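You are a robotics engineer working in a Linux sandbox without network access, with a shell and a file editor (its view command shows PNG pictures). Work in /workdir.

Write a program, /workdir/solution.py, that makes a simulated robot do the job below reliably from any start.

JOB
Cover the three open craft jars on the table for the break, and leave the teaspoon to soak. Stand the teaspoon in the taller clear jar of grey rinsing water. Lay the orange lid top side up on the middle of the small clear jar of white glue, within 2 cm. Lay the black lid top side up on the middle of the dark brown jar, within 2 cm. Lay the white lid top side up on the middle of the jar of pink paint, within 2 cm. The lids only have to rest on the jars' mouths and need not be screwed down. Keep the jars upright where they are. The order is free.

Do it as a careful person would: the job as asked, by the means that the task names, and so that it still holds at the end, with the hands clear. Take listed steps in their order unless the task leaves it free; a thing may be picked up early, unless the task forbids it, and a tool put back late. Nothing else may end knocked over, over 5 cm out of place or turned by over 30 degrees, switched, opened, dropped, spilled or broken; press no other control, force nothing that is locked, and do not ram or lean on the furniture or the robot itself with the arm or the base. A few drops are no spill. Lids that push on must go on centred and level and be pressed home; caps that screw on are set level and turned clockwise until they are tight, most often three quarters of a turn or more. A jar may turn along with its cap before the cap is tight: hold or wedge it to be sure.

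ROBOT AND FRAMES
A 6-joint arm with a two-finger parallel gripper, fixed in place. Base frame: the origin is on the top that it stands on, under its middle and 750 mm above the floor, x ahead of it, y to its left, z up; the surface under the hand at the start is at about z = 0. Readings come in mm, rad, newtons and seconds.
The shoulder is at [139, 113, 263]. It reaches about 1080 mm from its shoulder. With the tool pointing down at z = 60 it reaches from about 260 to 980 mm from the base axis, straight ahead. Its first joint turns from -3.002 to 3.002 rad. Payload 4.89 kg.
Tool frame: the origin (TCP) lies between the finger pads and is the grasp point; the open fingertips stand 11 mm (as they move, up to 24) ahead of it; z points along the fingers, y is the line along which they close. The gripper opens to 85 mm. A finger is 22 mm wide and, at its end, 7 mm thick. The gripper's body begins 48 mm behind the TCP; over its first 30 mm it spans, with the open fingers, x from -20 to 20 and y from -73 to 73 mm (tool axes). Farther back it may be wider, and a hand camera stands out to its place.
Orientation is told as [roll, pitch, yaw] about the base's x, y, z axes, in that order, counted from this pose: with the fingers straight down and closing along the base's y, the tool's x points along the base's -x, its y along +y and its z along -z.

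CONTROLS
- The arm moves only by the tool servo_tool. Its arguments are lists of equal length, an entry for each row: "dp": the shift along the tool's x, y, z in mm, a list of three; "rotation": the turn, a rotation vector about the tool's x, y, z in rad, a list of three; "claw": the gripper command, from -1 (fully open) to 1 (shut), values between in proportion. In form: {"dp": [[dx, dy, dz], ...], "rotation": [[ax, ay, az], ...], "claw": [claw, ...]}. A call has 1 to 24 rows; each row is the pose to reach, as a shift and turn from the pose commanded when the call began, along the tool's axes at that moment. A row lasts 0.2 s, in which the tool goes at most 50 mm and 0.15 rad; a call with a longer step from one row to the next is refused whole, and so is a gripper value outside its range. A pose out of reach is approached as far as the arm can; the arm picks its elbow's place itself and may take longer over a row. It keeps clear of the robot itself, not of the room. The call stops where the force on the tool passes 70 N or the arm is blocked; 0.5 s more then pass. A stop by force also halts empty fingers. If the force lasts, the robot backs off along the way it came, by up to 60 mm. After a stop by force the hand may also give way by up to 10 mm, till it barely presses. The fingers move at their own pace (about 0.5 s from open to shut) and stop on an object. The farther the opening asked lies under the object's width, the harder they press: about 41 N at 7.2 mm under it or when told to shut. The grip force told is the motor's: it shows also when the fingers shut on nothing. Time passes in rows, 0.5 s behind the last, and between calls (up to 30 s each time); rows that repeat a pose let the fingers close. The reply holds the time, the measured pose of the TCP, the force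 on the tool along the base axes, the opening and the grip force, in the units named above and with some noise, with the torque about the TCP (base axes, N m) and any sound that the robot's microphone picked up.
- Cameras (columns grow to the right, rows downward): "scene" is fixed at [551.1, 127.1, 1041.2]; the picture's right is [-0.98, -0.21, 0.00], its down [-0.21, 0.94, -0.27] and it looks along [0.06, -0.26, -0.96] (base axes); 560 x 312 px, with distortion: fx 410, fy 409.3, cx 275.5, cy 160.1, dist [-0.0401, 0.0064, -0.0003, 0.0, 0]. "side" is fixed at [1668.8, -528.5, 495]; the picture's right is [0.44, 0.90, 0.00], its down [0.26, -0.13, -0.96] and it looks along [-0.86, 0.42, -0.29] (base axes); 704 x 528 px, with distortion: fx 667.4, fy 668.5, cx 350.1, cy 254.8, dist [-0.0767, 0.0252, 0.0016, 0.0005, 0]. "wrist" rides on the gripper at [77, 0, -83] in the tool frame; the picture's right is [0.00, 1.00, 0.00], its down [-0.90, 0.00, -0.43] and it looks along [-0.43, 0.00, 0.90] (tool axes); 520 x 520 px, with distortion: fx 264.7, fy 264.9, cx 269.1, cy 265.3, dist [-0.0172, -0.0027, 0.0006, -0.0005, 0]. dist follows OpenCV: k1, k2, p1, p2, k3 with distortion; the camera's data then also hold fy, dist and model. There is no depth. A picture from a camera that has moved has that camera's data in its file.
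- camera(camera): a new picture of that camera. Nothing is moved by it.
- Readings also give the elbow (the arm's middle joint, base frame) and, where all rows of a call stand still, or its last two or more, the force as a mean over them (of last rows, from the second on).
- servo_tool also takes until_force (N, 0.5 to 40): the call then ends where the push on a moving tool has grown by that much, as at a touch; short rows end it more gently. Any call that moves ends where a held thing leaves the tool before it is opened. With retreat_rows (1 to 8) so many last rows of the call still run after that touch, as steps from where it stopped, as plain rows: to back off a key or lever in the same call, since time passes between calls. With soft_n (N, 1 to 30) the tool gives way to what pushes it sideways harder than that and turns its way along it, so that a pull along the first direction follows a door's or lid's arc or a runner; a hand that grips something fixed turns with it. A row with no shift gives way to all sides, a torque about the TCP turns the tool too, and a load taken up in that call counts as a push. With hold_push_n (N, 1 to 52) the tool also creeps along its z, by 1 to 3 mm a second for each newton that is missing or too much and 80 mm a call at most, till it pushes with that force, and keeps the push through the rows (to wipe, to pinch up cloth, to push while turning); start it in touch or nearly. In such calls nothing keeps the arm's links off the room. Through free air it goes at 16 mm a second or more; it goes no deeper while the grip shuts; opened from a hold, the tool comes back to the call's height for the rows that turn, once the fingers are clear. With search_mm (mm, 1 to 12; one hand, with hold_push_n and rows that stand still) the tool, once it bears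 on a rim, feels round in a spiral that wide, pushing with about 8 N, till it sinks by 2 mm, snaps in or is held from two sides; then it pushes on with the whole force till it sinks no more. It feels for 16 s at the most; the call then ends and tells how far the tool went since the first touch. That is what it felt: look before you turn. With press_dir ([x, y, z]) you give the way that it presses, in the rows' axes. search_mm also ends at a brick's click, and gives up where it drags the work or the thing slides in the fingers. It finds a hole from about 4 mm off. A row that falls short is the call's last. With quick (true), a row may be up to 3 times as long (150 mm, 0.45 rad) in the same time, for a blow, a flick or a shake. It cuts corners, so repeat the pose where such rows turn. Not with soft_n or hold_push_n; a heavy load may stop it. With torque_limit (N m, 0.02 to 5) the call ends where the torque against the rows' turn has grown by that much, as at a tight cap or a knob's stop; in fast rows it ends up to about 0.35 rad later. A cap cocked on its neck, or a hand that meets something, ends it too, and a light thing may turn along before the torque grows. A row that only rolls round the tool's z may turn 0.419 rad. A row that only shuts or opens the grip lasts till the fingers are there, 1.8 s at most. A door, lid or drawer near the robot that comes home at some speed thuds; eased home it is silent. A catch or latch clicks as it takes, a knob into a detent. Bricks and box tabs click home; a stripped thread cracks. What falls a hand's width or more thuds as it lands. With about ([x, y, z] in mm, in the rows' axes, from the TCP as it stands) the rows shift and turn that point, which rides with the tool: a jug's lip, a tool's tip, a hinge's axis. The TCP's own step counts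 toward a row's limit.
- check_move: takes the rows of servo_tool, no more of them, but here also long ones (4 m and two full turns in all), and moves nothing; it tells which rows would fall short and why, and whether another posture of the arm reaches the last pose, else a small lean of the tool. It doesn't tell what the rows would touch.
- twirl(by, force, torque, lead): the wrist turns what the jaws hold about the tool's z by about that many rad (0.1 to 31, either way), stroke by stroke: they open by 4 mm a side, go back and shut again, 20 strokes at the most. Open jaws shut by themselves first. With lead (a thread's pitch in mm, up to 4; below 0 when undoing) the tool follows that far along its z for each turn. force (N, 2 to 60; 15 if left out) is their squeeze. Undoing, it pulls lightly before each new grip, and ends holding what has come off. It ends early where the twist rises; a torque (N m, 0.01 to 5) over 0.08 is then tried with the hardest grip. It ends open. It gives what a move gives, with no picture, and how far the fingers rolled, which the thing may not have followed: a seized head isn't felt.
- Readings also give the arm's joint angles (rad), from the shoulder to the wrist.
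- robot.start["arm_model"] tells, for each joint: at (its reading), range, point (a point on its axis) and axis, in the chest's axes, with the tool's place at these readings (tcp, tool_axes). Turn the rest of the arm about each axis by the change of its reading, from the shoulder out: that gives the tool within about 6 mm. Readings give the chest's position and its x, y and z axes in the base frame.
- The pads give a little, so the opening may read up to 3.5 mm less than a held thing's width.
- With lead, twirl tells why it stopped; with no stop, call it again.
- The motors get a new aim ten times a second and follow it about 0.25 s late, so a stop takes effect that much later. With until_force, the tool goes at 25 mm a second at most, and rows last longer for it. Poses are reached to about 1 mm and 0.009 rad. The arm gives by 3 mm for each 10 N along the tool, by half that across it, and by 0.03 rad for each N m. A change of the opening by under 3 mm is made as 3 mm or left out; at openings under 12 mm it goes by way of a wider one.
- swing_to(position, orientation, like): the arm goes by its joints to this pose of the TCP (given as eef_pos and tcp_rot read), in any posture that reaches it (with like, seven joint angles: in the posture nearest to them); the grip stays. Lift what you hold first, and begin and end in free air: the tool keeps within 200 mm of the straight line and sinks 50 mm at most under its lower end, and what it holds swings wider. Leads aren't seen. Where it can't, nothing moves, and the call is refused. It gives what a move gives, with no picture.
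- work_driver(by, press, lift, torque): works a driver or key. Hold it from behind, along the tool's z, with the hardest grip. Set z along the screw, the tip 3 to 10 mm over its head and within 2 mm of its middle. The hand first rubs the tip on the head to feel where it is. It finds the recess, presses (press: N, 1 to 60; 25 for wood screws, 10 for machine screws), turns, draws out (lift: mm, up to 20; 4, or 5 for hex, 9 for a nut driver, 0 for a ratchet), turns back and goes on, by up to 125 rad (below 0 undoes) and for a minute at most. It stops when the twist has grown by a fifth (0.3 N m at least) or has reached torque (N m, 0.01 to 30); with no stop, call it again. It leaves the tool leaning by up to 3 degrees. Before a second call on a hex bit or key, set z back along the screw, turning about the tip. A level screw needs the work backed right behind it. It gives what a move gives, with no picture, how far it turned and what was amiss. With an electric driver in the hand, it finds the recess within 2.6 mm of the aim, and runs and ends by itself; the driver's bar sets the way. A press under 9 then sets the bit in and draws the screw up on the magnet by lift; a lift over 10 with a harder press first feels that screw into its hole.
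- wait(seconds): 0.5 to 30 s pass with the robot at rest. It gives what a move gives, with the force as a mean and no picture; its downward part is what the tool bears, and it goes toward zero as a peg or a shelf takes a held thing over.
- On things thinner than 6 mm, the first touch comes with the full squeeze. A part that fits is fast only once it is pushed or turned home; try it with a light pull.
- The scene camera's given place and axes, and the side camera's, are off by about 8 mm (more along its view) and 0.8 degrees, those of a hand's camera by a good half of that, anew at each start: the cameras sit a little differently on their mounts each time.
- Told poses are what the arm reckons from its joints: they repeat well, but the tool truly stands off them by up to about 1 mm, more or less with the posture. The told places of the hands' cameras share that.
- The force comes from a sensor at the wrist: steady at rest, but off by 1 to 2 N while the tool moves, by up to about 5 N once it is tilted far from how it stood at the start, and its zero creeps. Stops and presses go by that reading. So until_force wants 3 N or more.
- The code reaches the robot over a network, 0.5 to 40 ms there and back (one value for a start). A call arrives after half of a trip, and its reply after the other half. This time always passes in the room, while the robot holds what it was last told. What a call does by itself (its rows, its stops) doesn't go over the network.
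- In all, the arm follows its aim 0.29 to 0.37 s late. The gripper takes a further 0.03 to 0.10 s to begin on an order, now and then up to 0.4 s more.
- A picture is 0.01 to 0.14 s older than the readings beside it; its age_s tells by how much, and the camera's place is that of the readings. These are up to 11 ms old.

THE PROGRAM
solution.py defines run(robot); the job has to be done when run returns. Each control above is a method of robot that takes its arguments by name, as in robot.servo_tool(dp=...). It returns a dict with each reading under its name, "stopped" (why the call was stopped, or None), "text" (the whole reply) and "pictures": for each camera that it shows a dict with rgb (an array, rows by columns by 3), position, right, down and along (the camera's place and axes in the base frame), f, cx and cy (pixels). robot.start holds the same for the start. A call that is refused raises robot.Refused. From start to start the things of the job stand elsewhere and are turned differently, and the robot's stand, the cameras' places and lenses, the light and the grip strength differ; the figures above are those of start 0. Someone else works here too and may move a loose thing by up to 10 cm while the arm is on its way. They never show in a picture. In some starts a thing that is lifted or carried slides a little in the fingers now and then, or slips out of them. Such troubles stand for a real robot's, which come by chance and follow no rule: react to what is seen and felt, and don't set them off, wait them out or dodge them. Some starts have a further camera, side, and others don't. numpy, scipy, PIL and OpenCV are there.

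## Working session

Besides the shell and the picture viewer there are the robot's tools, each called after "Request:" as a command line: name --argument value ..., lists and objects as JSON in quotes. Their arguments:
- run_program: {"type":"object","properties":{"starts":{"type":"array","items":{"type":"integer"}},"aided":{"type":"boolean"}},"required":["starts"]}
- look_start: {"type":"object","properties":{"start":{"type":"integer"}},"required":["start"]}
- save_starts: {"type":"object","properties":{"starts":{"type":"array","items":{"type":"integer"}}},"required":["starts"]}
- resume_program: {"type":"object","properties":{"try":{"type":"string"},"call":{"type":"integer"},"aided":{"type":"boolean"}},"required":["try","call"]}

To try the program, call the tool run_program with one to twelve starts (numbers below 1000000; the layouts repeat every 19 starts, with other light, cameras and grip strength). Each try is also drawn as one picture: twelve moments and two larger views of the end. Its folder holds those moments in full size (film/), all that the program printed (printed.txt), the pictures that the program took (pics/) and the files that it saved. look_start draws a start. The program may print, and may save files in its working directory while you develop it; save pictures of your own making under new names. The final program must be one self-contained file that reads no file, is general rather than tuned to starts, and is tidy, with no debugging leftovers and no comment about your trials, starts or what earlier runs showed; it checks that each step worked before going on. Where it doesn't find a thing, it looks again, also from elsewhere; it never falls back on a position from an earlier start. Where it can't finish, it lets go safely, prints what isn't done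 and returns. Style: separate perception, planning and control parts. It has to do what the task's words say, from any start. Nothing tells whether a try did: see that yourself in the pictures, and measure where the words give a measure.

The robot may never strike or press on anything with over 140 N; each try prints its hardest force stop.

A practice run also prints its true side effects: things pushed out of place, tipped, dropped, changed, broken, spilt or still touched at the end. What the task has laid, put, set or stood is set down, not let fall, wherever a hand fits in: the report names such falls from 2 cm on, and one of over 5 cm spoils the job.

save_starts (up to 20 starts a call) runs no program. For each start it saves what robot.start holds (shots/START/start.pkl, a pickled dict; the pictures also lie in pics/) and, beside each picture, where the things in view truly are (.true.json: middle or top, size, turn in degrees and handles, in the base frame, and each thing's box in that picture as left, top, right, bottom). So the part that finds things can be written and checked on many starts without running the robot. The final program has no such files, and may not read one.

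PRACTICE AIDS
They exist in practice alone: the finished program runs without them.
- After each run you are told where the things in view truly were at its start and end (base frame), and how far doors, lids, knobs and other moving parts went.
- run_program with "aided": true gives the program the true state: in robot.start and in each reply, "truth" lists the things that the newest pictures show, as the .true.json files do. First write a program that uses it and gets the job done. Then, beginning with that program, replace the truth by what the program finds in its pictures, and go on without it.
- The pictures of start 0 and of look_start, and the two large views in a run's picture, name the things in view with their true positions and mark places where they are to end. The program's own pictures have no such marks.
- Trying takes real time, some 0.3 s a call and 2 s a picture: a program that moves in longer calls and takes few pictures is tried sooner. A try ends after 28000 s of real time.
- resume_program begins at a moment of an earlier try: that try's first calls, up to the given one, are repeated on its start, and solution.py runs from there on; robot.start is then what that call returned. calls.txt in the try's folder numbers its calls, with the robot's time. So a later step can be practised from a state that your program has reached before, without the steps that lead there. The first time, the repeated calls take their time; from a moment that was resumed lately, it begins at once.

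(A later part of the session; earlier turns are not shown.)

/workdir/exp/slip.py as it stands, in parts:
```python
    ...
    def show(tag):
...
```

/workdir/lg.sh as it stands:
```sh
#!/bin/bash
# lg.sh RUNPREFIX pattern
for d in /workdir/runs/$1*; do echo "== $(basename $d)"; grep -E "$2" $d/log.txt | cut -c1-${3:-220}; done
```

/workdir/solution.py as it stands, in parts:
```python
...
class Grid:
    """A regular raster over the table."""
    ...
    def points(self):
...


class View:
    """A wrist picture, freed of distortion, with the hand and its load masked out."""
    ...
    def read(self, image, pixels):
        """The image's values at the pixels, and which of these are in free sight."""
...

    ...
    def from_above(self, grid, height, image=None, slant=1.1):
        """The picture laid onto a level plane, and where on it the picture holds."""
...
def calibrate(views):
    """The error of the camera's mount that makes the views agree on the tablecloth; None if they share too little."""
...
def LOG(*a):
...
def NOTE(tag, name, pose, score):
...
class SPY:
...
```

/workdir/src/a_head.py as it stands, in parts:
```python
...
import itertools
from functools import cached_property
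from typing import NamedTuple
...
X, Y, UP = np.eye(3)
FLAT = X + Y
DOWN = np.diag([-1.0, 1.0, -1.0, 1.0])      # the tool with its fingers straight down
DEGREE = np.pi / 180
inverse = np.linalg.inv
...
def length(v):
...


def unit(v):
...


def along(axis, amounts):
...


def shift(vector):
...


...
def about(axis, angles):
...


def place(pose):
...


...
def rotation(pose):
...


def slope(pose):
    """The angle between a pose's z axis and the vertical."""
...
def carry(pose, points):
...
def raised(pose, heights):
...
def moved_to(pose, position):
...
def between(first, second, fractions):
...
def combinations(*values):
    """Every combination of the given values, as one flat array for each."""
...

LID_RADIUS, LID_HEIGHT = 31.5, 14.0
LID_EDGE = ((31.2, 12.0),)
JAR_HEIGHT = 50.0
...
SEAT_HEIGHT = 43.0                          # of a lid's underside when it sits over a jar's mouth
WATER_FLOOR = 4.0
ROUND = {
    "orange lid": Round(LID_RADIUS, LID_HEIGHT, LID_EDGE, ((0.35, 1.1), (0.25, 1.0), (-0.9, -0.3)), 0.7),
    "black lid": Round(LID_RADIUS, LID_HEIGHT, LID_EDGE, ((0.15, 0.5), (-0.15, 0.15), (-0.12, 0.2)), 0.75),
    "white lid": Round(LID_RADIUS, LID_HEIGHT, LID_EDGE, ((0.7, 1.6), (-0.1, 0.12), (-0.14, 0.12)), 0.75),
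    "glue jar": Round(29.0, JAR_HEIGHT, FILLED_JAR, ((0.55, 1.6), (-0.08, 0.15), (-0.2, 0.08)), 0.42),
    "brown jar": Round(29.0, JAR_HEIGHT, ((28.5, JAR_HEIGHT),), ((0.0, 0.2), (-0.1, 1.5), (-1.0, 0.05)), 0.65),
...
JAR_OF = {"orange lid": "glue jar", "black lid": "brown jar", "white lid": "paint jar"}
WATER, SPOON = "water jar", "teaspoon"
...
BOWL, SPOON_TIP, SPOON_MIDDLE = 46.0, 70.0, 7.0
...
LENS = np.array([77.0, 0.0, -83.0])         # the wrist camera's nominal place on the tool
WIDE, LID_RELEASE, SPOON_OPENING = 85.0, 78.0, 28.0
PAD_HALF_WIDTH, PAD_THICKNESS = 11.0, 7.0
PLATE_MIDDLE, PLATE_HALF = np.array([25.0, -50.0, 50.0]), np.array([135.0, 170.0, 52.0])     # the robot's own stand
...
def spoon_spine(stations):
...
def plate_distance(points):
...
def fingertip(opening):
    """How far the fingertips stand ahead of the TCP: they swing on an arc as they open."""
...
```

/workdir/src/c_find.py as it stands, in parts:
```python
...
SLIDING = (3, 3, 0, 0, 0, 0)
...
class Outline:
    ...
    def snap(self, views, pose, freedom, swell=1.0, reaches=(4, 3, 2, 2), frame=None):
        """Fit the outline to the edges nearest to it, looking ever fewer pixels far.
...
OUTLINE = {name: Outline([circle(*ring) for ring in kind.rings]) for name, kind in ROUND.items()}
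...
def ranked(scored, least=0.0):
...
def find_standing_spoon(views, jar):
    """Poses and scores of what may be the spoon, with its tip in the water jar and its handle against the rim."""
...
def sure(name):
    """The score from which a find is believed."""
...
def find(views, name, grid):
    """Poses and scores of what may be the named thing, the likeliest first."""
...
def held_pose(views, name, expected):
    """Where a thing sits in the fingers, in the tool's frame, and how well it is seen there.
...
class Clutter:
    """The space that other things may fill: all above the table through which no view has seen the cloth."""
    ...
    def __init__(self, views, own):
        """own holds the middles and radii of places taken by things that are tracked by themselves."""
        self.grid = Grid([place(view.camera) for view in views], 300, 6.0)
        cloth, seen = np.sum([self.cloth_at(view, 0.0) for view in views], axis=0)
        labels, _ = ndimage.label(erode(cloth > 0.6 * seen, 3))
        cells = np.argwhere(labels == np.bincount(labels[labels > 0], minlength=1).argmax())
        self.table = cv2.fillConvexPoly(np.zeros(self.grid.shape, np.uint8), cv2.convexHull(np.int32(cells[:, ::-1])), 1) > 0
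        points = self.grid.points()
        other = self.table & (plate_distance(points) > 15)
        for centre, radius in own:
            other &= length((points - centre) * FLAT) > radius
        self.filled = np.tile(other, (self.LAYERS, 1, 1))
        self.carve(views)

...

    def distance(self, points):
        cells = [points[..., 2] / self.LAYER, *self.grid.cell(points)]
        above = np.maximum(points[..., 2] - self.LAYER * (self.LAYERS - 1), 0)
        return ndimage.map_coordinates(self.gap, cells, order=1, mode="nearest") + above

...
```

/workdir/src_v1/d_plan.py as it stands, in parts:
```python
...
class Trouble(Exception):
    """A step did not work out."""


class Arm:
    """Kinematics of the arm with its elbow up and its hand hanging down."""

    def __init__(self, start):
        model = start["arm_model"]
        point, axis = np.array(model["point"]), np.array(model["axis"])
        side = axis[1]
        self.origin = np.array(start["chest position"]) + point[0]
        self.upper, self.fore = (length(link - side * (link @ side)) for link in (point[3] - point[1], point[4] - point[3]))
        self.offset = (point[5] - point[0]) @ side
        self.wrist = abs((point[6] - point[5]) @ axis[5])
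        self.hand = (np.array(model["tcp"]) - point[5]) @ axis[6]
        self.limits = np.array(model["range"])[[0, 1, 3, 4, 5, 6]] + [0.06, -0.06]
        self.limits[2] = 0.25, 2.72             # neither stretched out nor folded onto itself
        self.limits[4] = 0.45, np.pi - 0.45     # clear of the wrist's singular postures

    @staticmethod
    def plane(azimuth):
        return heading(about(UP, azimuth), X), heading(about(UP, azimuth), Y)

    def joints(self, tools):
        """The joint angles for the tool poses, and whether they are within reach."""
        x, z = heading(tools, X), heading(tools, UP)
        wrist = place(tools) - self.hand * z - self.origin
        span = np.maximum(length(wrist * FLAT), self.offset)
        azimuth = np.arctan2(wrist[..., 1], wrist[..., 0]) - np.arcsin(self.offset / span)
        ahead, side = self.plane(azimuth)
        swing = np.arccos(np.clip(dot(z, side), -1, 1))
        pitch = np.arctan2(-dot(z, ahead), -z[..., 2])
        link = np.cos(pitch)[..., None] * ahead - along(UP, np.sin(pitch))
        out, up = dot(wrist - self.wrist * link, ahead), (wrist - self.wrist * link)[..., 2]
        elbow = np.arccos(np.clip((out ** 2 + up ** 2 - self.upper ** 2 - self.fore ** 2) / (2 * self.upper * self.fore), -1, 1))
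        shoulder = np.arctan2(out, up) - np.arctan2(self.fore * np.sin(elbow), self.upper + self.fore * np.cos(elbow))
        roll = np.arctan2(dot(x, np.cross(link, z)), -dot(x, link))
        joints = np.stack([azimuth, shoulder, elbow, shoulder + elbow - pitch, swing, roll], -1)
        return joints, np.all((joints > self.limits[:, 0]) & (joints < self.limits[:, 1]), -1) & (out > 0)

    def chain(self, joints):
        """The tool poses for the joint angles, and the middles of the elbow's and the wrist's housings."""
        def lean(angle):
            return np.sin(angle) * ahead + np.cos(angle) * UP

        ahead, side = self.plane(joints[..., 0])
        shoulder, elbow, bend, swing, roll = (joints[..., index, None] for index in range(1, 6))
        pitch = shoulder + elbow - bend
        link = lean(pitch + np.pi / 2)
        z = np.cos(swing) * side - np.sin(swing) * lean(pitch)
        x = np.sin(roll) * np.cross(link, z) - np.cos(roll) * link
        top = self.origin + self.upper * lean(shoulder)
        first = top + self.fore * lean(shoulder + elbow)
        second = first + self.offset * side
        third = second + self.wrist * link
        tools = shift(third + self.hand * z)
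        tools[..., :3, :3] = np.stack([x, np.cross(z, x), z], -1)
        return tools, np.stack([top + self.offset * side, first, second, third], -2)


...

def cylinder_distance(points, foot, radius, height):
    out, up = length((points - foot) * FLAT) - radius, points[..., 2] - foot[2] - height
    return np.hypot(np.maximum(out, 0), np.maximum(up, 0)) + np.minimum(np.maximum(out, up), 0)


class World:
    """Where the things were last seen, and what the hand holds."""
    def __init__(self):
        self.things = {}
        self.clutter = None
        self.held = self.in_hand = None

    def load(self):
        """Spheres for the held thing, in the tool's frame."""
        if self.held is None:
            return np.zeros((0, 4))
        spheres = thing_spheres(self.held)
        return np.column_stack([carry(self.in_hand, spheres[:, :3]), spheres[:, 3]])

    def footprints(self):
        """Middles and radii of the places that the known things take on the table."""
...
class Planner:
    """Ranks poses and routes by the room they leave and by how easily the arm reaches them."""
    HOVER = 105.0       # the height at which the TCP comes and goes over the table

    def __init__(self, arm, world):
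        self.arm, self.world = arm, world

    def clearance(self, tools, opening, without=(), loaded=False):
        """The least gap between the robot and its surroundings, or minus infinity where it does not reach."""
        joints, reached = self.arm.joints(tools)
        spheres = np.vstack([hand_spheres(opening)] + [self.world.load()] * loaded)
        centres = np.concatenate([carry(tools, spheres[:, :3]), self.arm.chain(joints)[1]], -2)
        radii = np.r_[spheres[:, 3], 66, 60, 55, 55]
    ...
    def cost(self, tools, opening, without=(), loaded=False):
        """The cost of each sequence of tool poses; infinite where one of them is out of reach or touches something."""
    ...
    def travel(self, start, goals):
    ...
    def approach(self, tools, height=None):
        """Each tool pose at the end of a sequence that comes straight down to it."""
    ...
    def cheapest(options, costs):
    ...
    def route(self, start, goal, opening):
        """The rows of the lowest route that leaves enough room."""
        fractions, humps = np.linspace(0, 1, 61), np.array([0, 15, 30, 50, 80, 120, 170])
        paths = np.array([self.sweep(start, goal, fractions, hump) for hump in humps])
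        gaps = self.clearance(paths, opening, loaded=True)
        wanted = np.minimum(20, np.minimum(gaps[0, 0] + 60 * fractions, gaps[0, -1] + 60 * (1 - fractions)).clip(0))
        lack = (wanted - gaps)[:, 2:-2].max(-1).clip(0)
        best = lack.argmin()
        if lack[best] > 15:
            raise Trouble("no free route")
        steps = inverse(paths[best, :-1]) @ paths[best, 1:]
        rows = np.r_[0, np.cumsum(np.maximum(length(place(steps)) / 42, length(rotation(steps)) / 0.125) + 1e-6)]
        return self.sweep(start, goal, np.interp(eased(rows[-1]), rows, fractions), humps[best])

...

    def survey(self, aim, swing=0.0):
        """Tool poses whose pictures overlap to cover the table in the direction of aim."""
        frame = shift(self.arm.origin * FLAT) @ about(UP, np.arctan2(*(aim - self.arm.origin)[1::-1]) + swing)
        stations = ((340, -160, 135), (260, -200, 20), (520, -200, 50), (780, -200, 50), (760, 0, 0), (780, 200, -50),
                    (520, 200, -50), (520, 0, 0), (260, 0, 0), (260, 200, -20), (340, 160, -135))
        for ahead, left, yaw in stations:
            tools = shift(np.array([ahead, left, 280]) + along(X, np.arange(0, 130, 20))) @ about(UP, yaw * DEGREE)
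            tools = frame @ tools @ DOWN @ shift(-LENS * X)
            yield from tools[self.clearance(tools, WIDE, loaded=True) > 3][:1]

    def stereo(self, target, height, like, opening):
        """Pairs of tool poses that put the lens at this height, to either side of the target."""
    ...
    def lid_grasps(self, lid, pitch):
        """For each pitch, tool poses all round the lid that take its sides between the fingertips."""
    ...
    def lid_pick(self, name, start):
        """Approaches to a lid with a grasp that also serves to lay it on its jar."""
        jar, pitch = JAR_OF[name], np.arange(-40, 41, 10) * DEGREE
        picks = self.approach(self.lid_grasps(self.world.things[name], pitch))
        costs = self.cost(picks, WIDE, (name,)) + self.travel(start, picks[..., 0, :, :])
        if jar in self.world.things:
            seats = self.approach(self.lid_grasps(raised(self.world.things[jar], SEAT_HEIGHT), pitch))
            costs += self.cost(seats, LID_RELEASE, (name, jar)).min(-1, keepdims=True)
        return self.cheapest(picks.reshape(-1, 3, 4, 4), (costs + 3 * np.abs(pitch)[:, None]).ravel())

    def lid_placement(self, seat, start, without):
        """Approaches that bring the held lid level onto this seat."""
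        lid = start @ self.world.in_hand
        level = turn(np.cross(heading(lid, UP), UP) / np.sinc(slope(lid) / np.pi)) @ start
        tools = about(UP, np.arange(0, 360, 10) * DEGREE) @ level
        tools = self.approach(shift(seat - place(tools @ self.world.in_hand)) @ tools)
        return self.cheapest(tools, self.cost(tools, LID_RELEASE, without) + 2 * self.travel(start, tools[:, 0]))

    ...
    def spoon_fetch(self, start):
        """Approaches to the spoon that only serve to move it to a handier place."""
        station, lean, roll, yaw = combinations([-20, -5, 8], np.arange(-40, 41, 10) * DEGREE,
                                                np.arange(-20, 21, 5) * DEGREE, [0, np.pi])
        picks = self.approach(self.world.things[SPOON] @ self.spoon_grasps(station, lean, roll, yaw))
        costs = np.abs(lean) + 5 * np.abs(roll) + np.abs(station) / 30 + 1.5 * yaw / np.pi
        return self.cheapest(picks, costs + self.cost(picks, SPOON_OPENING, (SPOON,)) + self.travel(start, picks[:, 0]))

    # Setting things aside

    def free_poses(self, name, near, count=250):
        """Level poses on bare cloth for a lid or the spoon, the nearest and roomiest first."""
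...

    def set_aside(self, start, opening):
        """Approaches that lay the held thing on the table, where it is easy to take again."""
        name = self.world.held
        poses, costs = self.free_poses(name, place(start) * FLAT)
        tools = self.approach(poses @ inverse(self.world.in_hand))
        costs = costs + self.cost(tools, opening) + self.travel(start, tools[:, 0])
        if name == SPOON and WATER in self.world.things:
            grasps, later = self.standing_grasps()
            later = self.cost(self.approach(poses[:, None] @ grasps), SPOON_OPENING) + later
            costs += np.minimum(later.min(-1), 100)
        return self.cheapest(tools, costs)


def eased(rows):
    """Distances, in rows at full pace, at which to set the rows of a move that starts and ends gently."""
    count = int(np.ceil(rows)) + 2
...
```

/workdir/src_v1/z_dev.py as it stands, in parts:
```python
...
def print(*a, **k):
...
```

```bash
cd /workdir && ./lg.sh 009 "STAND|confirm teaspoon|confirm water|held teaspoon" 130 | head -70
```

```text
== 009_start11
[213s c186 p52] confirm teaspoon [ -4.4 940.4   7. ] slope 0.0 score 0.80 ERR [-0.4 -0.6  0. ] tilt 0
[231s c201 p56] confirm teaspoon [ -4.3 939.    7. ] slope 0.0 score 0.74 ERR [-1.3 -0.  -0. ] tilt 13
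[257s c220 p59] confirm teaspoon [ 39.5 740.9   7. ] slope 0.0 score 0.23 ERR [53.5 11.9 -0. ] tilt 13
[278s c242 p67] confirm teaspoon [-23.4 726.2   7. ] slope 0.0 score 0.78 ERR [-1.4 -0.8  0. ] tilt 13
[289s c250 p69] held teaspoon [209.7 566.2 133.5] slope 0.7 score 0.20 ERR [-6.3 -1.8 -2.5] tilt 89
[292s c253 p70] confirm water jar [195.3 623.9  40. ] slope 0.0 score 0.75 ERR [ 0.3 -1.1  0. ] tilt 0
[292s c253 p70] held teaspoon [216.8 612.1 158.2] slope 45.8 score 0.22 ERR [ 1.8 -3.9 -6.8] tilt 99
[298s c255 p70] STAND True [0.5 0.1 0.1]
== 009_start15
[185s c158 p37] confirm teaspoon [922.1  69.8   7. ] slope 0.0 score 0.83 ERR [ 0.1  1.8 -0. ] tilt 0
[210s c177 p40] confirm teaspoon [807.   21.2   7. ] slope 0.0 score 0.72 ERR [ 1.   1.2 -0. ] tilt 0
[220s c185 p42] held teaspoon [ 495.1 -294.8  161.4] slope 38.1 score 0.64 ERR [0.1 0.2 0.4] tilt 38
[223s c188 p43] confirm water jar [ 549.6 -242.4   40. ] slope 0.0 score 0.56 ERR [ 0.6 -0.4  0. ] tilt 0
[223s c188 p43] held teaspoon [ 558.3 -258.4  163.5] slope 68.0 score 0.59 ERR [0.3 0.6 0.5] tilt 68
[229s c190 p43] STAND True [ 0.4  0.  -0.2]
== 009_start3
[161s c140 p37] confirm teaspoon [ 642.2 -621.5    7. ] slope 0.0 score 0.78 ERR [-1.8  0.5  0. ] tilt 0
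[185s c160 p43] confirm teaspoon [ 697.7 -645.1    7. ] slope 0.0 score 0.69 ERR [-1.3  0.9  0. ] tilt 13
[221s c189 p50] confirm teaspoon [ 561.3 -556.2    7. ] slope 0.0 score 0.52 ERR [-2.7 -0.2 -0. ] tilt 13
[309s c264 p75] confirm teaspoon [ 556.6 -536.     7. ] slope 0.0 score 0.68 ERR [-2.4  1.  -0. ] tilt 18
[320s c272 p77] held teaspoon [ 356.1 -638.   147. ] slope 39.7 score 0.63 ERR [  2.1  -0.  -15. ] tilt 43
[322s c275 p78] confirm water jar [ 351.9 -560.7   40. ] slope 0.0 score 0.57 ERR [0.9 0.3 0. ] tilt 0
[322s c275 p78] held teaspoon [ 369.4 -569.8  158.7] slope 60.8 score 0.62 ERR [  8.4  -2.8 -13.3] tilt 63
[329s c277 p78] STAND True [  0.4  -0.1 -13.4]
== 009_start4
[164s c138 p37] confirm teaspoon [939.6 -48.2   7. ] slope 0.0 score 0.70 ERR [-0.4 -1.2  0. ] tilt 0
[187s c158 p43] confirm teaspoon [988.4 -25.5   7. ] slope 0.0 score 0.67 ERR [-0.6 -0.5 -0. ] tilt 13
[198s c166 p45] held teaspoon [ 634.6 -179.9  167.7] slope 50.9 score 0.64 ERR [-1.4 -7.9  6.7] tilt 41
[200s c169 p46] confirm water jar [ 693.7 -222.4   40. ] slope 0.0 score 0.55 ERR [-0.3 -0.4  0. ] tilt 0
[200s c169 p46] held teaspoon [ 701.2 -209.4  165.5] slope 73.3 score 0.65 ERR [-4.8 -7.4  2.5] tilt 64
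[206s c171 p46] STAND True [ 0.3 -0.6 -6.9]
== 009_start5
[171s c142 p37] confirm teaspoon [958.4 -56.    7. ] slope 0.0 score 0.68 ERR [ 0.4 -1.   0. ] tilt 0
[292s c240 p69] confirm teaspoon [884.8 -63.7   7. ] slope 0.0 score 0.70 ERR [-0.2 -0.7  0. ] tilt 13
[302s c248 p71] held teaspoon [ 712.3 -198.1  156.2] slope 40.8 score 0.00 ERR [ 0.3  4.9 -2.8] tilt 89
[306s c251 p72] confirm water jar [ 791.4 -188.7   40. ] slope 0.0 score 0.59 ERR [-0.6  0.3  0. ] tilt 0
[306s c251 p72] held teaspoon [ 797.4 -177.4  168.5] slope 61.2 score 0.33 ERR [ 3.4 -1.4  5.5] tilt 98
== 009_start6
[162s c138 p37] confirm teaspoon [917.1  62.4   7. ] slope 0.0 score 0.71 ERR [ 0.1 -2.6 -0. ] tilt 0
[179s c152 p41] confirm teaspoon [915.4  70.9   7. ] slope 0.0 score 0.72 ERR [ 0.4 -3.1  0. ] tilt 0
[191s c160 p43] held teaspoon [ 591.5 -202.9  167.7] slope 43.0 score 0.73 ERR [-2.5 -3.9  5.7] tilt 38
[194s c163 p44] confirm water jar [ 633.1 -265.8   40. ] slope 0.0 score 0.53 ERR [-0.9  0.2  0. ] tilt 0
[194s c163 p44] held teaspoon [ 647.8 -262.3  166.3] slope 74.2 score 0.66 ERR [-6.2 -1.3  2.3] tilt 70
[200s c165 p44] STAND True [ 1.  -0.1 -0.4]
== 009_start7
[167s c139 p37] confirm teaspoon [ 720.3 -608.2    7. ] slope 0.0 score 0.75 ERR [-0.7 -0.2 -0. ] tilt 0
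[193s c158 p40] confirm teaspoon [ 550.6 -514.3    7. ] slope 0.0 score 0.55 ERR [-0.4 -1.3  0. ] tilt 13
[204s c166 p42] held teaspoon [ 367.2 -638.7  159.6] slope 39.5 score 0.66 ERR [ 0.2 -0.7 -1.4] tilt 40
[207s c169 p43] confirm water jar [ 367.9 -562.1   40. ] slope 0.0 score 0.53 ERR [-0.1 -1.1  0. ] tilt 0
[207s c169 p43] held teaspoon [ 389.4 -575.1  156.5] slope 63.8 score 0.63 ERR [ 7.4 -5.1 -7.5] tilt 68
[212s c171 p43] STAND True [ 0.3 -0.5 -2.1]
== 009_start8
[155s c137 p37] confirm teaspoon [ 567.  -676.1    7. ] slope 0.0 score 0.81 ERR [ 1.   0.9 -0. ] tilt 0
[180s c156 p40] confirm teaspoon [ 473.  -636.1    7. ] slope 0.0 score 0.72 ERR [-0.   0.9 -0. ] tilt 5
[190s c164 p42] held teaspoon [ 318.6 -645.4  160. ] slope 38.5 score 0.67 ERR [ 0.6  0.6 -1. ] tilt 38
[193s c167 p43] confirm water jar [ 321.8 -569.2   40. ] slope 0.0 score 0.53 ERR [ 1.8 -0.2  0. ] tilt 0
[193s c167 p43] held teaspoon [ 338.6 -578.6  164.5] slope 69.6 score 0.72 ERR [ 1.6  0.4 -0.5] tilt 69
[198s c169 p43] STAND True [ 0.5 -0.5 -2.2]
```

```bash
cd /workdir && cat runs/009_start5/calls.txt | sed -n '150,156p' | cut -c1-400; grep -h "follow" runs/0*/log.txt | cut -c1-250 | sort | uniq | head -20; python3 - <<'E'
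import pickle
D=pickle.load(open('/workdir/runs/009_start5/dev.pkl','rb'))
print([k for k in D['start']]); print(D['start']['joint angles'])
E
```

```text
150 180.3 s servo_tool
151 180.3 s camera
152 182.3 s servo_tool
153 182.3 s camera
154 183.6 s check_move
155 185.4 s servo_tool
156 185.4 s camera
[100s c88 p23] follow t: 99.7
[123s c87 p23] follow stopped in row 5: the held thing left the tool; the commanded pose is now the measured one [  0.    0.4 -14.2]
[126s c113 p29] follow t: 126.0
[127s c114 p29] follow t: 127.1
[138s c125 p32] follow t: 137.7
[139s c126 p32] follow t: 138.8
[149s c137 p35] follow t: 149.2
[150s c138 p35] follow t: 150.3
[158s c144 p36] follow t: 157.5
[167s c122 p32] follow stopped in row 6: the held thing left the tool; the commanded pose is now the measured one [-0.1 -0.2  0.2]
[168s c141 p37] follow stopped in row 6: the held thing left the tool; the commanded pose is now the measured one [ 0.5 -0.2 -2.2]
[179s c147 p37] follow stopped in row 6: the held thing left the tool; the commanded pose is now the measured one [ 33.6  18.1 -28.1]
[184s c169 p42] follow t: 184.2
[185s c170 p42] follow t: 185.3
[196s c181 p45] follow t: 195.9
[197s c182 p45] follow t: 197.0
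[208s c193 p48] follow t: 207.6
[209s c194 p48] follow t: 209.2
[218s c189 p52] follow stopped in row 3: the held thing left the tool; the commanded pose is now the measured one [ -0.2   0.4 -41.8]
[229s c194 p50] follow stopped in row 5: the held thing left the tool; the commanded pose is now the measured one [ 89.3 -23.3 -50.3]
['stopped', 'text', 't', 'eef_pos', 'tcp_rot', 'wrist_force', 'wrist_torque', 'grip_width', 'grasp_force', 'joint angles', 'elbow', 'chest position', 'chest axes', 'truth', 'pictures', 'arm_model']
[0.106, -0.147, 0.0, 1.827, 1.681, 1.571, 0.106]
```

```bash
cd /workdir && python3 - <<'E'
s=open('src/d_plan.py').read()

s=s.replace('''    """A step did not work out."""

''','''    """A step did not work out."""


class NoWay(Trouble):
    """No pose or route serves for a step."""


class Missing(Trouble):
    """A thing was not found, wherever it was looked for."""

''')
s=s.replace('raise Trouble("no free route")','raise NoWay("no route is free")')

s=s.replace('''def cylinder_distance(''','''def resting(poses, points, height=0.0):
    """The poses, raised or lowered till the lowest of the points that they carry is at this height."""
    return raised(poses, height - carry(poses, points)[..., 2].min(-1))


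def facing_hand(spoon):
    """A held spoon's frame, rolled about its length till its z axis faces the hand."""
    return spoon @ about(X, np.arctan2(spoon[2, 1], -spoon[2, 2]))


def cylinder_distance(''')

s=s.replace('''        self.things = {}
        self.clutter = None
''','''        self.things = {}
        self.astray = set()     # names of the things that may be some way off from there
        self.clutter = None
''')
s=s.replace('''    def load(self):
''','''    def apart(self, first, second):
        """How far apart two things are, seen from above; infinite if one of them is unknown."""
        known = first in self.things and second in self.things
        return length(place(self.things[first] - self.things[second]) * FLAT) if known else np.inf

    def load(self):
''')

a=s.index("    @staticmethod\n    def spoon_grasps"); b=s.index("    # Setting things aside")
s=s[:a]+'''    @staticmethod
    def spoon_grasps(spoon, station, lean, roll, yaw):
        """Tool poses that pinch the handle of the spoon as it lies, with the fingertips just clear of the table.

        With yaw zero the camera is over the bowl, and a positive lean points the fingers towards it.
        """
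        bearing = about(UP, np.arctan2(spoon[1, 0], spoon[0, 0]))
        axes = bearing @ about(X, roll) @ about(Y, -lean) @ about(UP, yaw + np.pi) @ DOWN
        tips = np.array([(x, y, 0) for x in (-1, 1) for y in (-1, 1)]) * (PAD_HALF_WIDTH, SPOON_OPENING / 2 + PAD_THICKNESS, 0)
        spine = carry(spoon, spoon_spine(station))
        depth = np.minimum((spine[..., 2] - 1.5 + carry(axes, tips)[..., 2].min(-1)) / -axes[..., 2, 2], 8)
        corner = np.clip(13 * np.sin(lean) * np.cos(yaw), -6, 6)
        depth = depth + np.abs(corner * np.tan(lean))
        return shift(spine) @ axes @ shift(along(UP, depth - fingertip(8.0)) + along(X, corner))

    def spoon_placement(self, in_hand, start=None):
        """Approaches that stand the spoon, held like this, on the floor of the water jar, and their costs.

        The bowl goes into the middle of the jar, and the handle leans clear of the rim.
        """
        azimuth, elevation = combinations(np.arange(0, 360, 15) * DEGREE, np.array([62, 68, 75]) * DEGREE)
        centre = moved_to(facing_hand(in_hand), carry(in_hand, spoon_spine(np.array([BOWL - 9])))[0])
        tools = self.world.things[WATER] @ about(UP, azimuth) @ about(Y, elevation) @ inverse(centre)
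        tools = resting(tools, carry(in_hand, OUTLINE[SPOON].points), WATER_FLOOR)
        tools = raised(tools[:, None], np.array([ROUND[WATER].height + 15, 45, 0]))
        costs = 0.3 * self.cost(tools, SPOON_OPENING, (SPOON,)) + self.cost(tools, SPOON_OPENING, (SPOON, WATER))
        costs += 2 * slope(tools[:, 0] @ DOWN) ** 2
        return tools, costs if start is None else costs + self.travel(start, tools[:, 0])

    def standing_grasps(self, spoon):
        """Grasps far enough up the handle to stand the spoon in the jar, and what that costs with each."""
        station, lean, roll, yaw = combinations([-32.0], np.array([15, 22, 30, 38]) * DEGREE, [0.0], [0.0])
        grasps = self.spoon_grasps(spoon, station, lean, roll, yaw)
        return grasps, np.array([self.spoon_placement(inverse(grasp) @ spoon)[1].min() for grasp in grasps]) + lean

    def spoon_pick(self, start):
        """Approaches to the spoon from which it can go straight into the jar."""
        grasps, costs = self.standing_grasps(self.world.things[SPOON])
        picks = self.approach(grasps)
        return self.cheapest(picks, costs + self.cost(picks, SPOON_OPENING, (SPOON,)) + self.travel(start, picks[:, 0]))

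    def spoon_fetch(self, start):
        """Approaches to the spoon that only serve to move it to a handier place."""
        station, lean, roll, yaw = combinations([-20, -5, 8], np.arange(-40, 41, 10) * DEGREE,
                                                np.arange(-20, 21, 5) * DEGREE, [0, np.pi])
        picks = self.approach(self.spoon_grasps(self.world.things[SPOON], station, lean, roll, yaw))
        costs = np.abs(lean) + 5 * np.abs(roll) + np.abs(station) / 30 + 1.5 * yaw / np.pi
        return self.cheapest(picks, costs + self.cost(picks, SPOON_OPENING, (SPOON,)) + self.travel(start, picks[:, 0]))

'''+s[b:]

a=s.index("    def set_aside(self, start, opening):"); b=s.index("def eased(rows)")
s=s[:a]+'''    def set_aside(self, start, opening):
        """Approaches that lay the held thing on the table, where it is easy to take again."""
        name, in_hand = self.world.held, self.world.in_hand
        poses, costs = self.free_poses(name, place(start) * FLAT)
        tools = poses @ inverse(facing_hand(in_hand) if name == SPOON else in_hand)
        tools = self.approach(resting(tools, carry(in_hand, OUTLINE[name].points)))
        costs = costs + self.cost(tools, opening) + self.travel(start, tools[:, 0])
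        if name == SPOON:
            grasps, later = self.standing_grasps(np.eye(4))
            later = self.cost(self.approach(poses[:, None] @ grasps), SPOON_OPENING) + later
            costs += np.minimum(later.min(-1), 100)
        return self.cheapest(tools, costs)


'''+s[b:]
open('src/d_plan.py','w').write(s)

s=open('src/c_find.py').read()
a=s.index("        points = self.grid.points()\n        other"); b=s.index("    def distance(self, points):\n        cells")
s=s[:a]+'''        self.filled = np.tile(self.table & (plate_distance(self.grid.points()) > 15), (self.LAYERS, 1, 1))
        self.carve(views, own)

    def cloth_at(self, view, height):
        cloth, seen = view.from_above(self.grid, height, view.cloth, slant=1.3)
        return (cloth > 0) & seen, seen

    def carve(self, views, own=()):
        """Free the space that these views see through, and the places taken by things that are tracked by themselves."""
        for view, layer in itertools.product(views, range(self.LAYERS)):
            self.filled[layer] &= ~self.cloth_at(view, layer * self.LAYER)[0]
        for centre, radius in own:
            self.filled &= length((self.grid.points() - centre) * FLAT) > radius
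        self.filled = np.logical_and.accumulate(self.filled)
        self.gap = ndimage.distance_transform_edt(~self.filled, (self.LAYER, self.grid.step, self.grid.step)) - self.grid.step
        self.room = ndimage.distance_transform_edt(self.table & ~self.filled[0], self.grid.step)

'''+s[b:]
s=s.replace('''        """own holds the middles and radii of places taken by things that are tracked by themselves."""
''','')
open('src/c_find.py','w').write(s)
E
cat > src/e_control.py <<'E'

# ----------------------------------------------------------------------------
# Control: the hand
# ----------------------------------------------------------------------------

class Hand:
    """Moves the tool and the gripper, and keeps the newest readings."""
    MOST_ROWS = 24

    def __init__(self, robot):
        self.robot, self.reading = robot, robot.start
        self.commanded = self.home = self.tool
        self.asked = self.opening

    @property
    def tool(self):
        roll, pitch, yaw = self.reading["tcp_rot"]
        return shift(self.reading["eef_pos"]) @ about(UP, yaw) @ about(Y, pitch) @ about(X, roll) @ DOWN

    @property
    def opening(self):
        return self.reading["grip_width"]

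    def call(self, control, **arguments):
        try:
            return getattr(self.robot, control)(**arguments)
        except self.robot.Refused as refusal:
            raise NoWay(f"{control} was refused: {refusal}") from refusal

    def holds(self):
        """Whether the fingers press on something.  The force also dips while a thing slides, so a dip is read again."""
        def pressing():
            return self.opening > self.asked + 1.5 and self.reading["grasp_force"] > 5

        if not pressing():
            LOG('dip', self.opening, self.reading['grasp_force'])  #DEV
            self.reading = self.call("wait", seconds=1.0)
            LOG('then', self.opening, self.reading['grasp_force'])  #DEV
        return pressing()

    def rows(self, poses):
        steps = inverse(self.commanded) @ poses
        turns = rotation(steps)
        for before, now in zip(turns, turns[1:]):
            if length(now - before) > np.pi:    # keep turning the same way past half a turn
                now -= 2 * np.pi * unit(now)
        return {"dp": place(steps).tolist(), "rotation": turns.tolist(),
                "claw": [float(np.clip(1 - 2 * self.asked / WIDE, -1, 1))] * len(poses)}

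    def reaches(self, poses):
        try:
            return not self.call("check_move", **self.rows(poses)).get("would fall short")
        except NoWay:
            return False

    def follow(self, poses, **options):
        """Go through the poses, a row each.  Returns why the robot stopped early, if it did."""
        for part in np.array_split(poses, -(-len(poses) // self.MOST_ROWS)):
            self.reading = self.call("servo_tool", **self.rows(part), **options)
            if self.reading["stopped"] or length(place(self.tool) - place(part[-1])) > 3:
                if 'by as much as was asked' not in str(self.reading['stopped']): LOG('follow', self.reading['stopped'], place(self.tool) - place(part[-1]))  #DEV
                self.commanded = self.tool
                return self.reading["stopped"] or "the arm fell short"
            self.commanded = between(part[-1], self.tool, 0.3)
        return None

    def straight(self, goal, pace=25.0):
        step = inverse(self.commanded) @ goal
        rows = max(length(place(step)) / pace, length(rotation(step)) / 0.1, 1e-3)
        return self.follow(between(self.commanded, goal, eased(rows) / rows))

    def feel(self, goal, force=4.0, pace=4.0):
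        """Go slowly towards the goal, and stop at a touch.  Returns why it stopped early, if it did."""
        rows = int(length(place(goal) - place(self.commanded)) / pace) + 1
        return self.follow(between(self.commanded, goal, np.arange(1, rows + 1) / rows), until_force=force)

    def wrench(self, pose):
        """Force and torque about the TCP, in N and N mm, while the tool is told to stand at this pose."""
        self.follow(np.array([pose] * 3))
        return np.array([self.reading["wrist_force"], np.multiply(self.reading["wrist_torque"], 1000)])

    def grip(self, opening):
        self.asked = opening
        self.reading = self.call("servo_tool", **self.rows(np.array([self.commanded] * 2)))

    def swing_home(self):
        """Go by the joints to the pose and the posture of the start."""
        start = self.robot.start
        self.reading = self.call("swing_to", position=list(start["eef_pos"]), orientation=list(start["tcp_rot"]),
                                 like=list(start["joint angles"]))
        self.commanded = self.tool

    def picture(self):
        return self.call("camera", camera="wrist")["pictures"]["wrist"]


# ----------------------------------------------------------------------------
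# Control: moving, looking and handling
# ----------------------------------------------------------------------------

class Worker:
    """The skills that the job is made of.  Each raises Trouble if it does not work out."""
    CLOSE, FAR = 215.0, 340.0       # heights of the lens for a close look and for a look around
    CLEAR = 210.0                   # a height of the TCP at which hand and load are clear of all the things

    def __init__(self, robot):
        self.hand, self.world = Hand(robot), World()
        self.planner = Planner(Arm(robot.start), self.world)
        self.mount = np.eye(4)
        scene = robot.start["pictures"]["scene"]
        position, direction = np.array(scene["position"]), np.array(scene["along"])
        self.aim = position - direction * position[2] / direction[2]

    # Moving

    def check(self, stopped=None):
        """Raise if the held thing is gone or a move was cut short."""
        world, name = self.world, self.world.held
        if name and not self.hand.holds():
            world.things[name], world.held = resting(self.hand.tool @ world.in_hand, OUTLINE[name].points), None
            world.astray.add(name)
            raise Trouble(f"the {name} slipped out of the fingers")
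        if stopped:
            raise Trouble(stopped)

    def go(self, goal):
        self.check(self.hand.follow(self.planner.route(self.hand.commanded, goal, self.hand.opening)))

    def go_to_first(self, options, purpose):
        """Go to the start of the first sequence of poses that the robot can follow, and return that sequence."""
        for poses in options:
            with suppress(NoWay):
                route = self.planner.route(self.hand.commanded, poses[0], self.hand.opening)
                if self.hand.reaches(np.concatenate([route[::len(route) // 12 + 1], poses])):
                    self.check(self.hand.follow(route))
                    return poses
            LOG('cannot reach', purpose)  #DEV
        raise NoWay(f"there is no way to {purpose}")

    def rise(self, height=Planner.HOVER):
        """Lift the hand straight out from among the things."""
        tool = self.hand.commanded
        if tool[2, 3] < height - 5:
            self.check(self.hand.straight(raised(tool, height - tool[2, 3])))

    def go_home(self):
        with suppress(Trouble):
            self.rise(self.CLEAR)
        try:
            self.go(self.hand.home)
        except Trouble:
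            LOG('SWING HOME')  #DEV
            self.hand.swing_home()

    # Looking

    def look(self):
        world = self.world
        load = carry(world.in_hand, OUTLINE[world.held].points * 1.06) if world.held in JAR_OF else None
        return View(self.hand.picture(), self.hand.tool, self.hand.opening, self.mount, load)

    def look_at(self, target, height, like=None):
        """Two views of a place, from either side; fewer if the arm does not get there."""
        pairs = self.planner.stereo(target, height, self.hand.commanded if like is None else like, self.hand.opening)
        nearer_first = np.argsort(length(place(pairs) - place(self.hand.tool)), -1)
        views = []
        with suppress(NoWay):
            pair = self.go_to_first(np.take_along_axis(pairs, nearer_first[..., None, None], 1), "look")
            views.append(self.look())
            self.go(pair[1])
            views.append(self.look())
            self.world.clutter.carve(views)
        return views

    def survey(self, swing):
        views = []
        for tool in self.planner.survey(self.aim, swing):
            with suppress(NoWay):
                self.go_to_first([tool[None]], "look")
                views.append(self.look())
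        return views

    def spread(self, views):
        """A grid over all that the views of a survey show."""
        return Grid([self.aim] + [place(view.camera) for view in views], 250, 1.5)

    def take_stock(self):
        """Look over the whole table, calibrate the camera on it and note where everything stands."""
        self.hand.grip(WIDE)
        views = []
        for swing in Planner.SWINGS:
            views += self.survey(swing)
            mount = calibrate(views) if len(views) > 5 else None
            if mount is not None:
                break
        else:
            raise Trouble("too little of the table is in view")
        self.mount = mount
        for name in [*ROUND, SPOON]:
            for pose, score in self.candidates(views, name, self.spread(views))[:1]:
                self.world.things[name] = pose
                NOTE('survey', name, pose, score)  #DEV
        self.world.clutter = Clutter(views, self.world.footprints())

    def candidates(self, views, name, grid):
        """Poses and scores of what may be the named thing, leaving out the places of its look-alikes."""
        others = [place(pose) for other, pose in self.world.things.items()
                  if other not in (name, SPOON, self.world.held) and name not in JAR_OF]
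        return [(pose, score) for pose, score in find(views, name, grid)
                if score > 0.8 * sure(name) and all(length((place(pose) - other) * FLAT) > 30 for other in others)]

    def guesses(self, name):
        """Places where a thing may be: where it was last, and whatever ever wider looks turn up."""
        if name in self.world.things:
            last = place(self.world.things[name])
            if name not in self.world.astray:
                yield last
            found = self.candidates(self.look_at(last * FLAT, self.FAR), name, Grid(last, 300, 1.5))
            LOG('far', name, [(place(p), round(float(s), 2)) for p, s in found[:3]])  #DEV
            yield from (place(pose) for pose, _ in found[:2])
            yield last * FLAT
        for swing in Planner.SWINGS:
            views = self.survey(swing)
            LOG('SURVEY AGAIN', name)  #DEV
            yield from (place(pose) for pose, _ in self.candidates(views, name, self.spread(views))[:3])

    def locate(self, name, like=None):
        """Measure a thing's pose from close by, and return the views that show it."""
        top = SPOON_MIDDLE if name == SPOON else ROUND[name].height
        for guess in self.guesses(name):
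            for _ in range(3):
                views = self.look_at(guess + top * UP, self.CLOSE + 0.6 * guess[2] + max(top - JAR_HEIGHT, 0), like)
                found = ranked(self.candidates(views, name, Grid(guess, 170, 1.5)), sure(name))
                LOG('found', name, [(place(p), round(float(s), 2)) for p, s in found[:3]])  #DEV
                if not found:
                    break
                pose = found[0][0]
                NOTE('close', name, pose, found[0][1])  #DEV
                if length((place(pose) - guess) * FLAT) < 25:
                    self.world.things[name] = pose
                    self.world.astray.discard(name)
                    return views
                guess = place(pose)
        raise Missing(f"the {name} is nowhere to be seen")

    def confirm(self, name, view):
        """Check in one more view that a thing is still where it was measured."""
        outline = HANDLE if name == SPOON else OUTLINE[name]
        pose = outline.snap([view], self.world.things[name], SLIDING, swell=0.5)
        NOTE('confirm', name, pose, outline.score([view], pose))  #DEV
        if outline.score([view], pose) < 0.6 * sure(name):
            self.world.astray.add(name)
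            raise Trouble(f"the {name} is no longer where it was")

    def measure_load(self, views):
        world = self.world
        pose, score = held_pose(views, world.held, world.in_hand)
        LOG('in hand change', place(pose) - place(world.in_hand), rotation(pose @ inverse(world.in_hand)) / DEGREE)  #DEV
        NOTE('held', world.held, self.hand.tool @ pose, score)  #DEV
        if score < 0.6 * sure(world.held):
            raise Trouble(f"the {world.held} has shifted too far in the fingers")
        world.in_hand = pose

    # Taking and leaving

    def pick(self, name, options):
        hand, world, grip = self.hand, self.world, GRIP[name]
        hand.grip(grip.wide)
        grasp = self.go_to_first(options, f"grasp the {name}")[-1]
        self.check(hand.straight(raised(grasp, 45)))
        self.confirm(name, self.look())
        if hand.feel(grasp, force=6.0) and hand.tool[2, 3] > grasp[2, 3] + 2.5:
            world.astray.add(name)
            raise Trouble(f"the fingers met something above the {name}")
        self.confirm(name, self.look())
        hand.grip(grip.shut)
        LOG('grip', name, hand.opening, hand.reading['grasp_force'], place(hand.tool) - place(grasp), hand.reading['wrist_force'])  #DEV
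        if not (hand.holds() and grip.least < hand.opening < grip.most):
            hand.grip(grip.wide)
            world.astray.add(name)
            raise Trouble(f"the fingers missed the {name}")
        in_hand = inverse(hand.tool) @ world.things[name]
        world.held, world.in_hand = name, shift(-Y * in_hand[1, 3]) @ in_hand
        self.rise()

    def release(self):
        world, name = self.world, self.world.held
        world.things[name], world.held = self.hand.tool @ world.in_hand, None
        self.hand.grip(GRIP[name].release)

    def set_aside(self):
        """Lay the held thing on a free part of the table."""
        hand = self.hand
        down = self.go_to_first(self.planner.set_aside(hand.commanded), "set it down")[-1]
        self.check(hand.straight(raised(down, 30)))
        touched = hand.feel(raised(down, -15))
        LOG('ASIDE', bool(touched), place(hand.tool) - place(down))  #DEV
        self.check()
        self.release()
        self.rise()

    def recover(self):
        """Get the hand up, empty and clear of the things, whatever state it is in."""
        for _ in range(4):
            with suppress(Trouble):
                self.rise(self.CLEAR)
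            try:
                if self.world.held:
                    self.set_aside()
                return
            except Trouble as trouble:
                print(trouble)
                with suppress(Trouble):
                    self.go_home()
        if self.world.held:
            self.hand.feel(resting(self.hand.commanded, carry(self.world.in_hand, OUTLINE[self.world.held].points), -10))
            self.release()
            self.hand.straight(raised(self.hand.commanded, self.CLEAR))


# ----------------------------------------------------------------------------
# Control: the job
# ----------------------------------------------------------------------------

class Job(Worker):
    ATTEMPTS = 10

    # The lids

    def is_covering(self, lid):
        """Look whether a lid lies level on the middle of its jar."""
        if JAR_OF[lid] not in self.world.things:
            self.locate(JAR_OF[lid])
        self.locate(lid)
        pose = self.world.things[lid]
        return self.world.apart(lid, JAR_OF[lid]) < 10 and abs(pose[2, 3] - SEAT_HEIGHT) < 4 and slope(pose) < 6 * DEGREE

    def seat(self, lid):
        """Lower the held lid onto its jar.  Returns whether it sank over the rim."""
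        hand, world, jar = self.hand, self.world, JAR_OF[lid]
        planned = self.planner.lid_placement(hand.commanded)
        self.measure_load(self.locate(jar, like=planned[0, 0] if len(planned) else None))
        seated = self.go_to_first(self.planner.lid_placement(hand.commanded), f"reach the {jar}")[-1]
        self.check(hand.straight(raised(seated, 14)))
        self.measure_load([self.look()])
        seated = shift(place(world.things[jar]) + SEAT_HEIGHT * UP - place(seated @ world.in_hand)) @ seated
        free = hand.wrench(raised(seated, 11))
        for _ in range(6):
            touched = hand.feel(raised(seated, -4), pace=2.5)
            self.check()
            LOG('SEAT', lid, bool(touched), place(hand.tool) - place(seated))  #DEV
            if not touched:
                break
            if hand.tool[2, 3] < seated[2, 3] + 2.5:
                return True
            force, torque = hand.wrench(raised(hand.commanded, -1)) - free
            LOG('   wrench', force, torque, np.cross(UP, torque) / max(force[2], 0.1))  #DEV
            if force[2] > 1:    # it rides on the rim: move over towards the side that bears
                seated = shift(1.2 * unit(np.cross(UP, torque))) @ seated
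                hand.straight(raised(hand.commanded, 3))
                hand.straight(moved_to(seated, place(seated) * FLAT + hand.commanded[2, 3] * UP))
        self.rise()
        return False

    def cover(self, lid):
        self.pick(lid, self.planner.lid_pick(lid, self.hand.commanded))
        if not any(self.seat(lid) for _ in range(3)):
            raise Trouble(f"the {lid} does not settle on its jar")
        self.release()
        self.rise()

    # The spoon

    def is_soaking(self, spoon):
        """Look whether the spoon stands in the water jar, from up to three sides, if it can have got there."""
        world = self.world
        if WATER not in world.things:
            self.locate(WATER)
        if world.apart(spoon, WATER) > (100 if spoon in world.astray else ROUND[WATER].radius):
            return False
        jar, tool = world.things[WATER], self.hand.commanded
        for angle in (0.0, 1.0, -1.0):
            views = self.look_at(place(jar) + 60 * UP, 290.0, about(UP, angle) @ tool)
            found = find_standing_spoon(views, jar)
            for pose, score in found[:1]: NOTE('standing', spoon, pose, score)  #DEV
            for pose, _ in ranked(found, sure(spoon))[:1]:
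                world.things[spoon] = pose
                return True
        return False

    def soak(self, spoon):
        hand, world, planner = self.hand, self.world, self.planner
        self.locate(spoon)
        picks = planner.spoon_pick(hand.commanded)
        if not len(picks):
            self.pick(spoon, planner.spoon_fetch(hand.commanded))
            self.set_aside()
            return
        self.pick(spoon, picks)
        self.measure_load(self.locate(WATER))
        placements = planner.cheapest(*planner.spoon_placement(world.in_hand, hand.commanded))
        standing = self.go_to_first(placements, f"reach the {WATER}")[-1]
        view = self.look()
        self.confirm(WATER, view)
        self.measure_load([view])
        self.check(hand.straight(raised(standing, 60)))
        touched = hand.feel(raised(standing, -16), force=3.0)
        self.check()
        LOG('STAND', bool(touched), place(hand.tool) - place(standing))  #DEV
        if hand.tool[2, 3] > standing[2, 3] + 25:
            raise Trouble(f"the {spoon} met something on its way into the jar")
        self.confirm(WATER, self.look())
        self.release()
        world.astray.add(spoon)
        self.check(hand.straight(raised(hand.commanded @ shift(-40 * UP), 40)))

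    # The whole of it

    def finish(self, name):
        """Keep at one thing until it is seen where it belongs.  Returns whether it is."""
        is_done, attempt = (self.is_soaking, self.soak) if name == SPOON else (self.is_covering, self.cover)
        for _ in range(self.ATTEMPTS):
            try:
                if is_done(name):
                    return True
                attempt(name)
            except Trouble as trouble:
                print(trouble)
                self.look()  #DEV
                self.recover()
                if isinstance(trouble, Missing):
                    break
                if isinstance(trouble, NoWay):
                    self.world.clutter.carve([], self.world.footprints())
                    self.go_home()
        return False

    def do(self):
        """Cover the jars first, so that nothing can fall into them; then go over everything once more."""
        self.take_stock()
        for name in [*JAR_OF, SPOON] * 2:
            self.done[name] = self.finish(name)
            LOG('RESULT', name, self.done[name])  #DEV


def run(robot):
    robot = SPY(robot)  #DEV
    job = Job(robot)
    job.done = {}
    try:
        job.do()
    except Trouble as trouble:
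        print(trouble)
    job.recover()
    with suppress(Trouble):
        job.go_home()
    for name, goal in {**JAR_OF, SPOON: WATER}.items():
        if not job.done.get(name):
            print(f"Not done: the {name} is not {'in' if name == SPOON else 'on'} the {goal}.")
E
python3 - <<'E'
s=open('/workdir/src/a_head.py').read()
s=s.replace("from functools import","from contextlib import suppress\nfrom functools import")
s=s.replace('''WIDE, LID_RELEASE, SPOON_OPENING = 85.0, 78.0, 28.0
''','''WIDE = 85.0
''')
s=s.replace('''LID_RADIUS, LID_HEIGHT = ''','''class Grip(NamedTuple):
    wide: float         # openings to ask for: on the way to the thing, to hold it and to let go of it
    shut: float
    release: float
    least: float        # the range in which the opening reads while it is held
    most: float


LID_RADIUS, LID_HEIGHT = ''',1)
s=s.replace('''PAD_HALF_WIDTH, PAD_THICKNESS =''','''LID_GRIP, SPOON_GRIP = Grip(WIDE, 52.0, 78.0, 58.0, 68.0), Grip(28.0, 0.0, 28.0, 1.5, 13.0)
GRIP = {**dict.fromkeys(JAR_OF, LID_GRIP), SPOON: SPOON_GRIP}
PAD_HALF_WIDTH, PAD_THICKNESS =''')
open('/workdir/src/a_head.py','w').write(s)
s=open('/workdir/src/d_plan.py').read()
s=s.replace("SPOON_OPENING","SPOON_GRIP.wide").replace("LID_RELEASE","LID_GRIP.release")
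s=s.replace('''    HOVER = 105.0       # the height at which the TCP comes and goes over the table
''','''    HOVER = 105.0                   # the height at which the TCP comes and goes over the table
    SWINGS = 0.0, 0.5, -0.5         # directions of a survey and of its repeats
''')
s=s.replace("def survey(self, aim, swing=0.0)","def survey(self, aim, swing)")
s=s.replace('''        costs = self.cost(picks, WIDE, (name,)) + self.travel(start, picks[..., 0, :, :])
        if jar in self.world.things:
            seats = self.approach(self.lid_grasps(raised(self.world.things[jar], SEAT_HEIGHT), pitch))
            costs += self.cost(seats, LID_GRIP.release, (name, jar)).min(-1, keepdims=True)
''','''        seats = self.approach(self.lid_grasps(raised(self.world.things[jar], SEAT_HEIGHT), pitch))
        costs = self.cost(picks, LID_GRIP.wide, (name,)) + self.travel(start, picks[..., 0, :, :])
        costs += self.cost(seats, LID_GRIP.release, (name, jar)).min(-1, keepdims=True)
''')
s=s.replace('''    def lid_placement(self, seat, start, without):
        """Approaches that bring the held lid level onto this seat."""
        lid = start @ self.world.in_hand
''','''    def lid_placement(self, start):
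        """Approaches that bring the held lid level onto its jar."""
        jar, lid = JAR_OF[self.world.held], start @ self.world.in_hand
        seat = place(self.world.things[jar]) + SEAT_HEIGHT * UP
''')
s=s.replace("self.cost(tools, LID_GRIP.release, without)","self.cost(tools, LID_GRIP.release, (jar,))")
s=s.replace("def set_aside(self, start, opening):","def set_aside(self, start):")
s=s.replace("costs = costs + self.cost(tools, opening) + self.travel","costs = costs + self.cost(tools, GRIP[name].release) + self.travel")
open('/workdir/src/d_plan.py','w').write(s)
E
cd /workdir && ./build.sh && python3 -m pyflakes solution.py 2>/dev/null | head
```

```text
1640 solution.py
```

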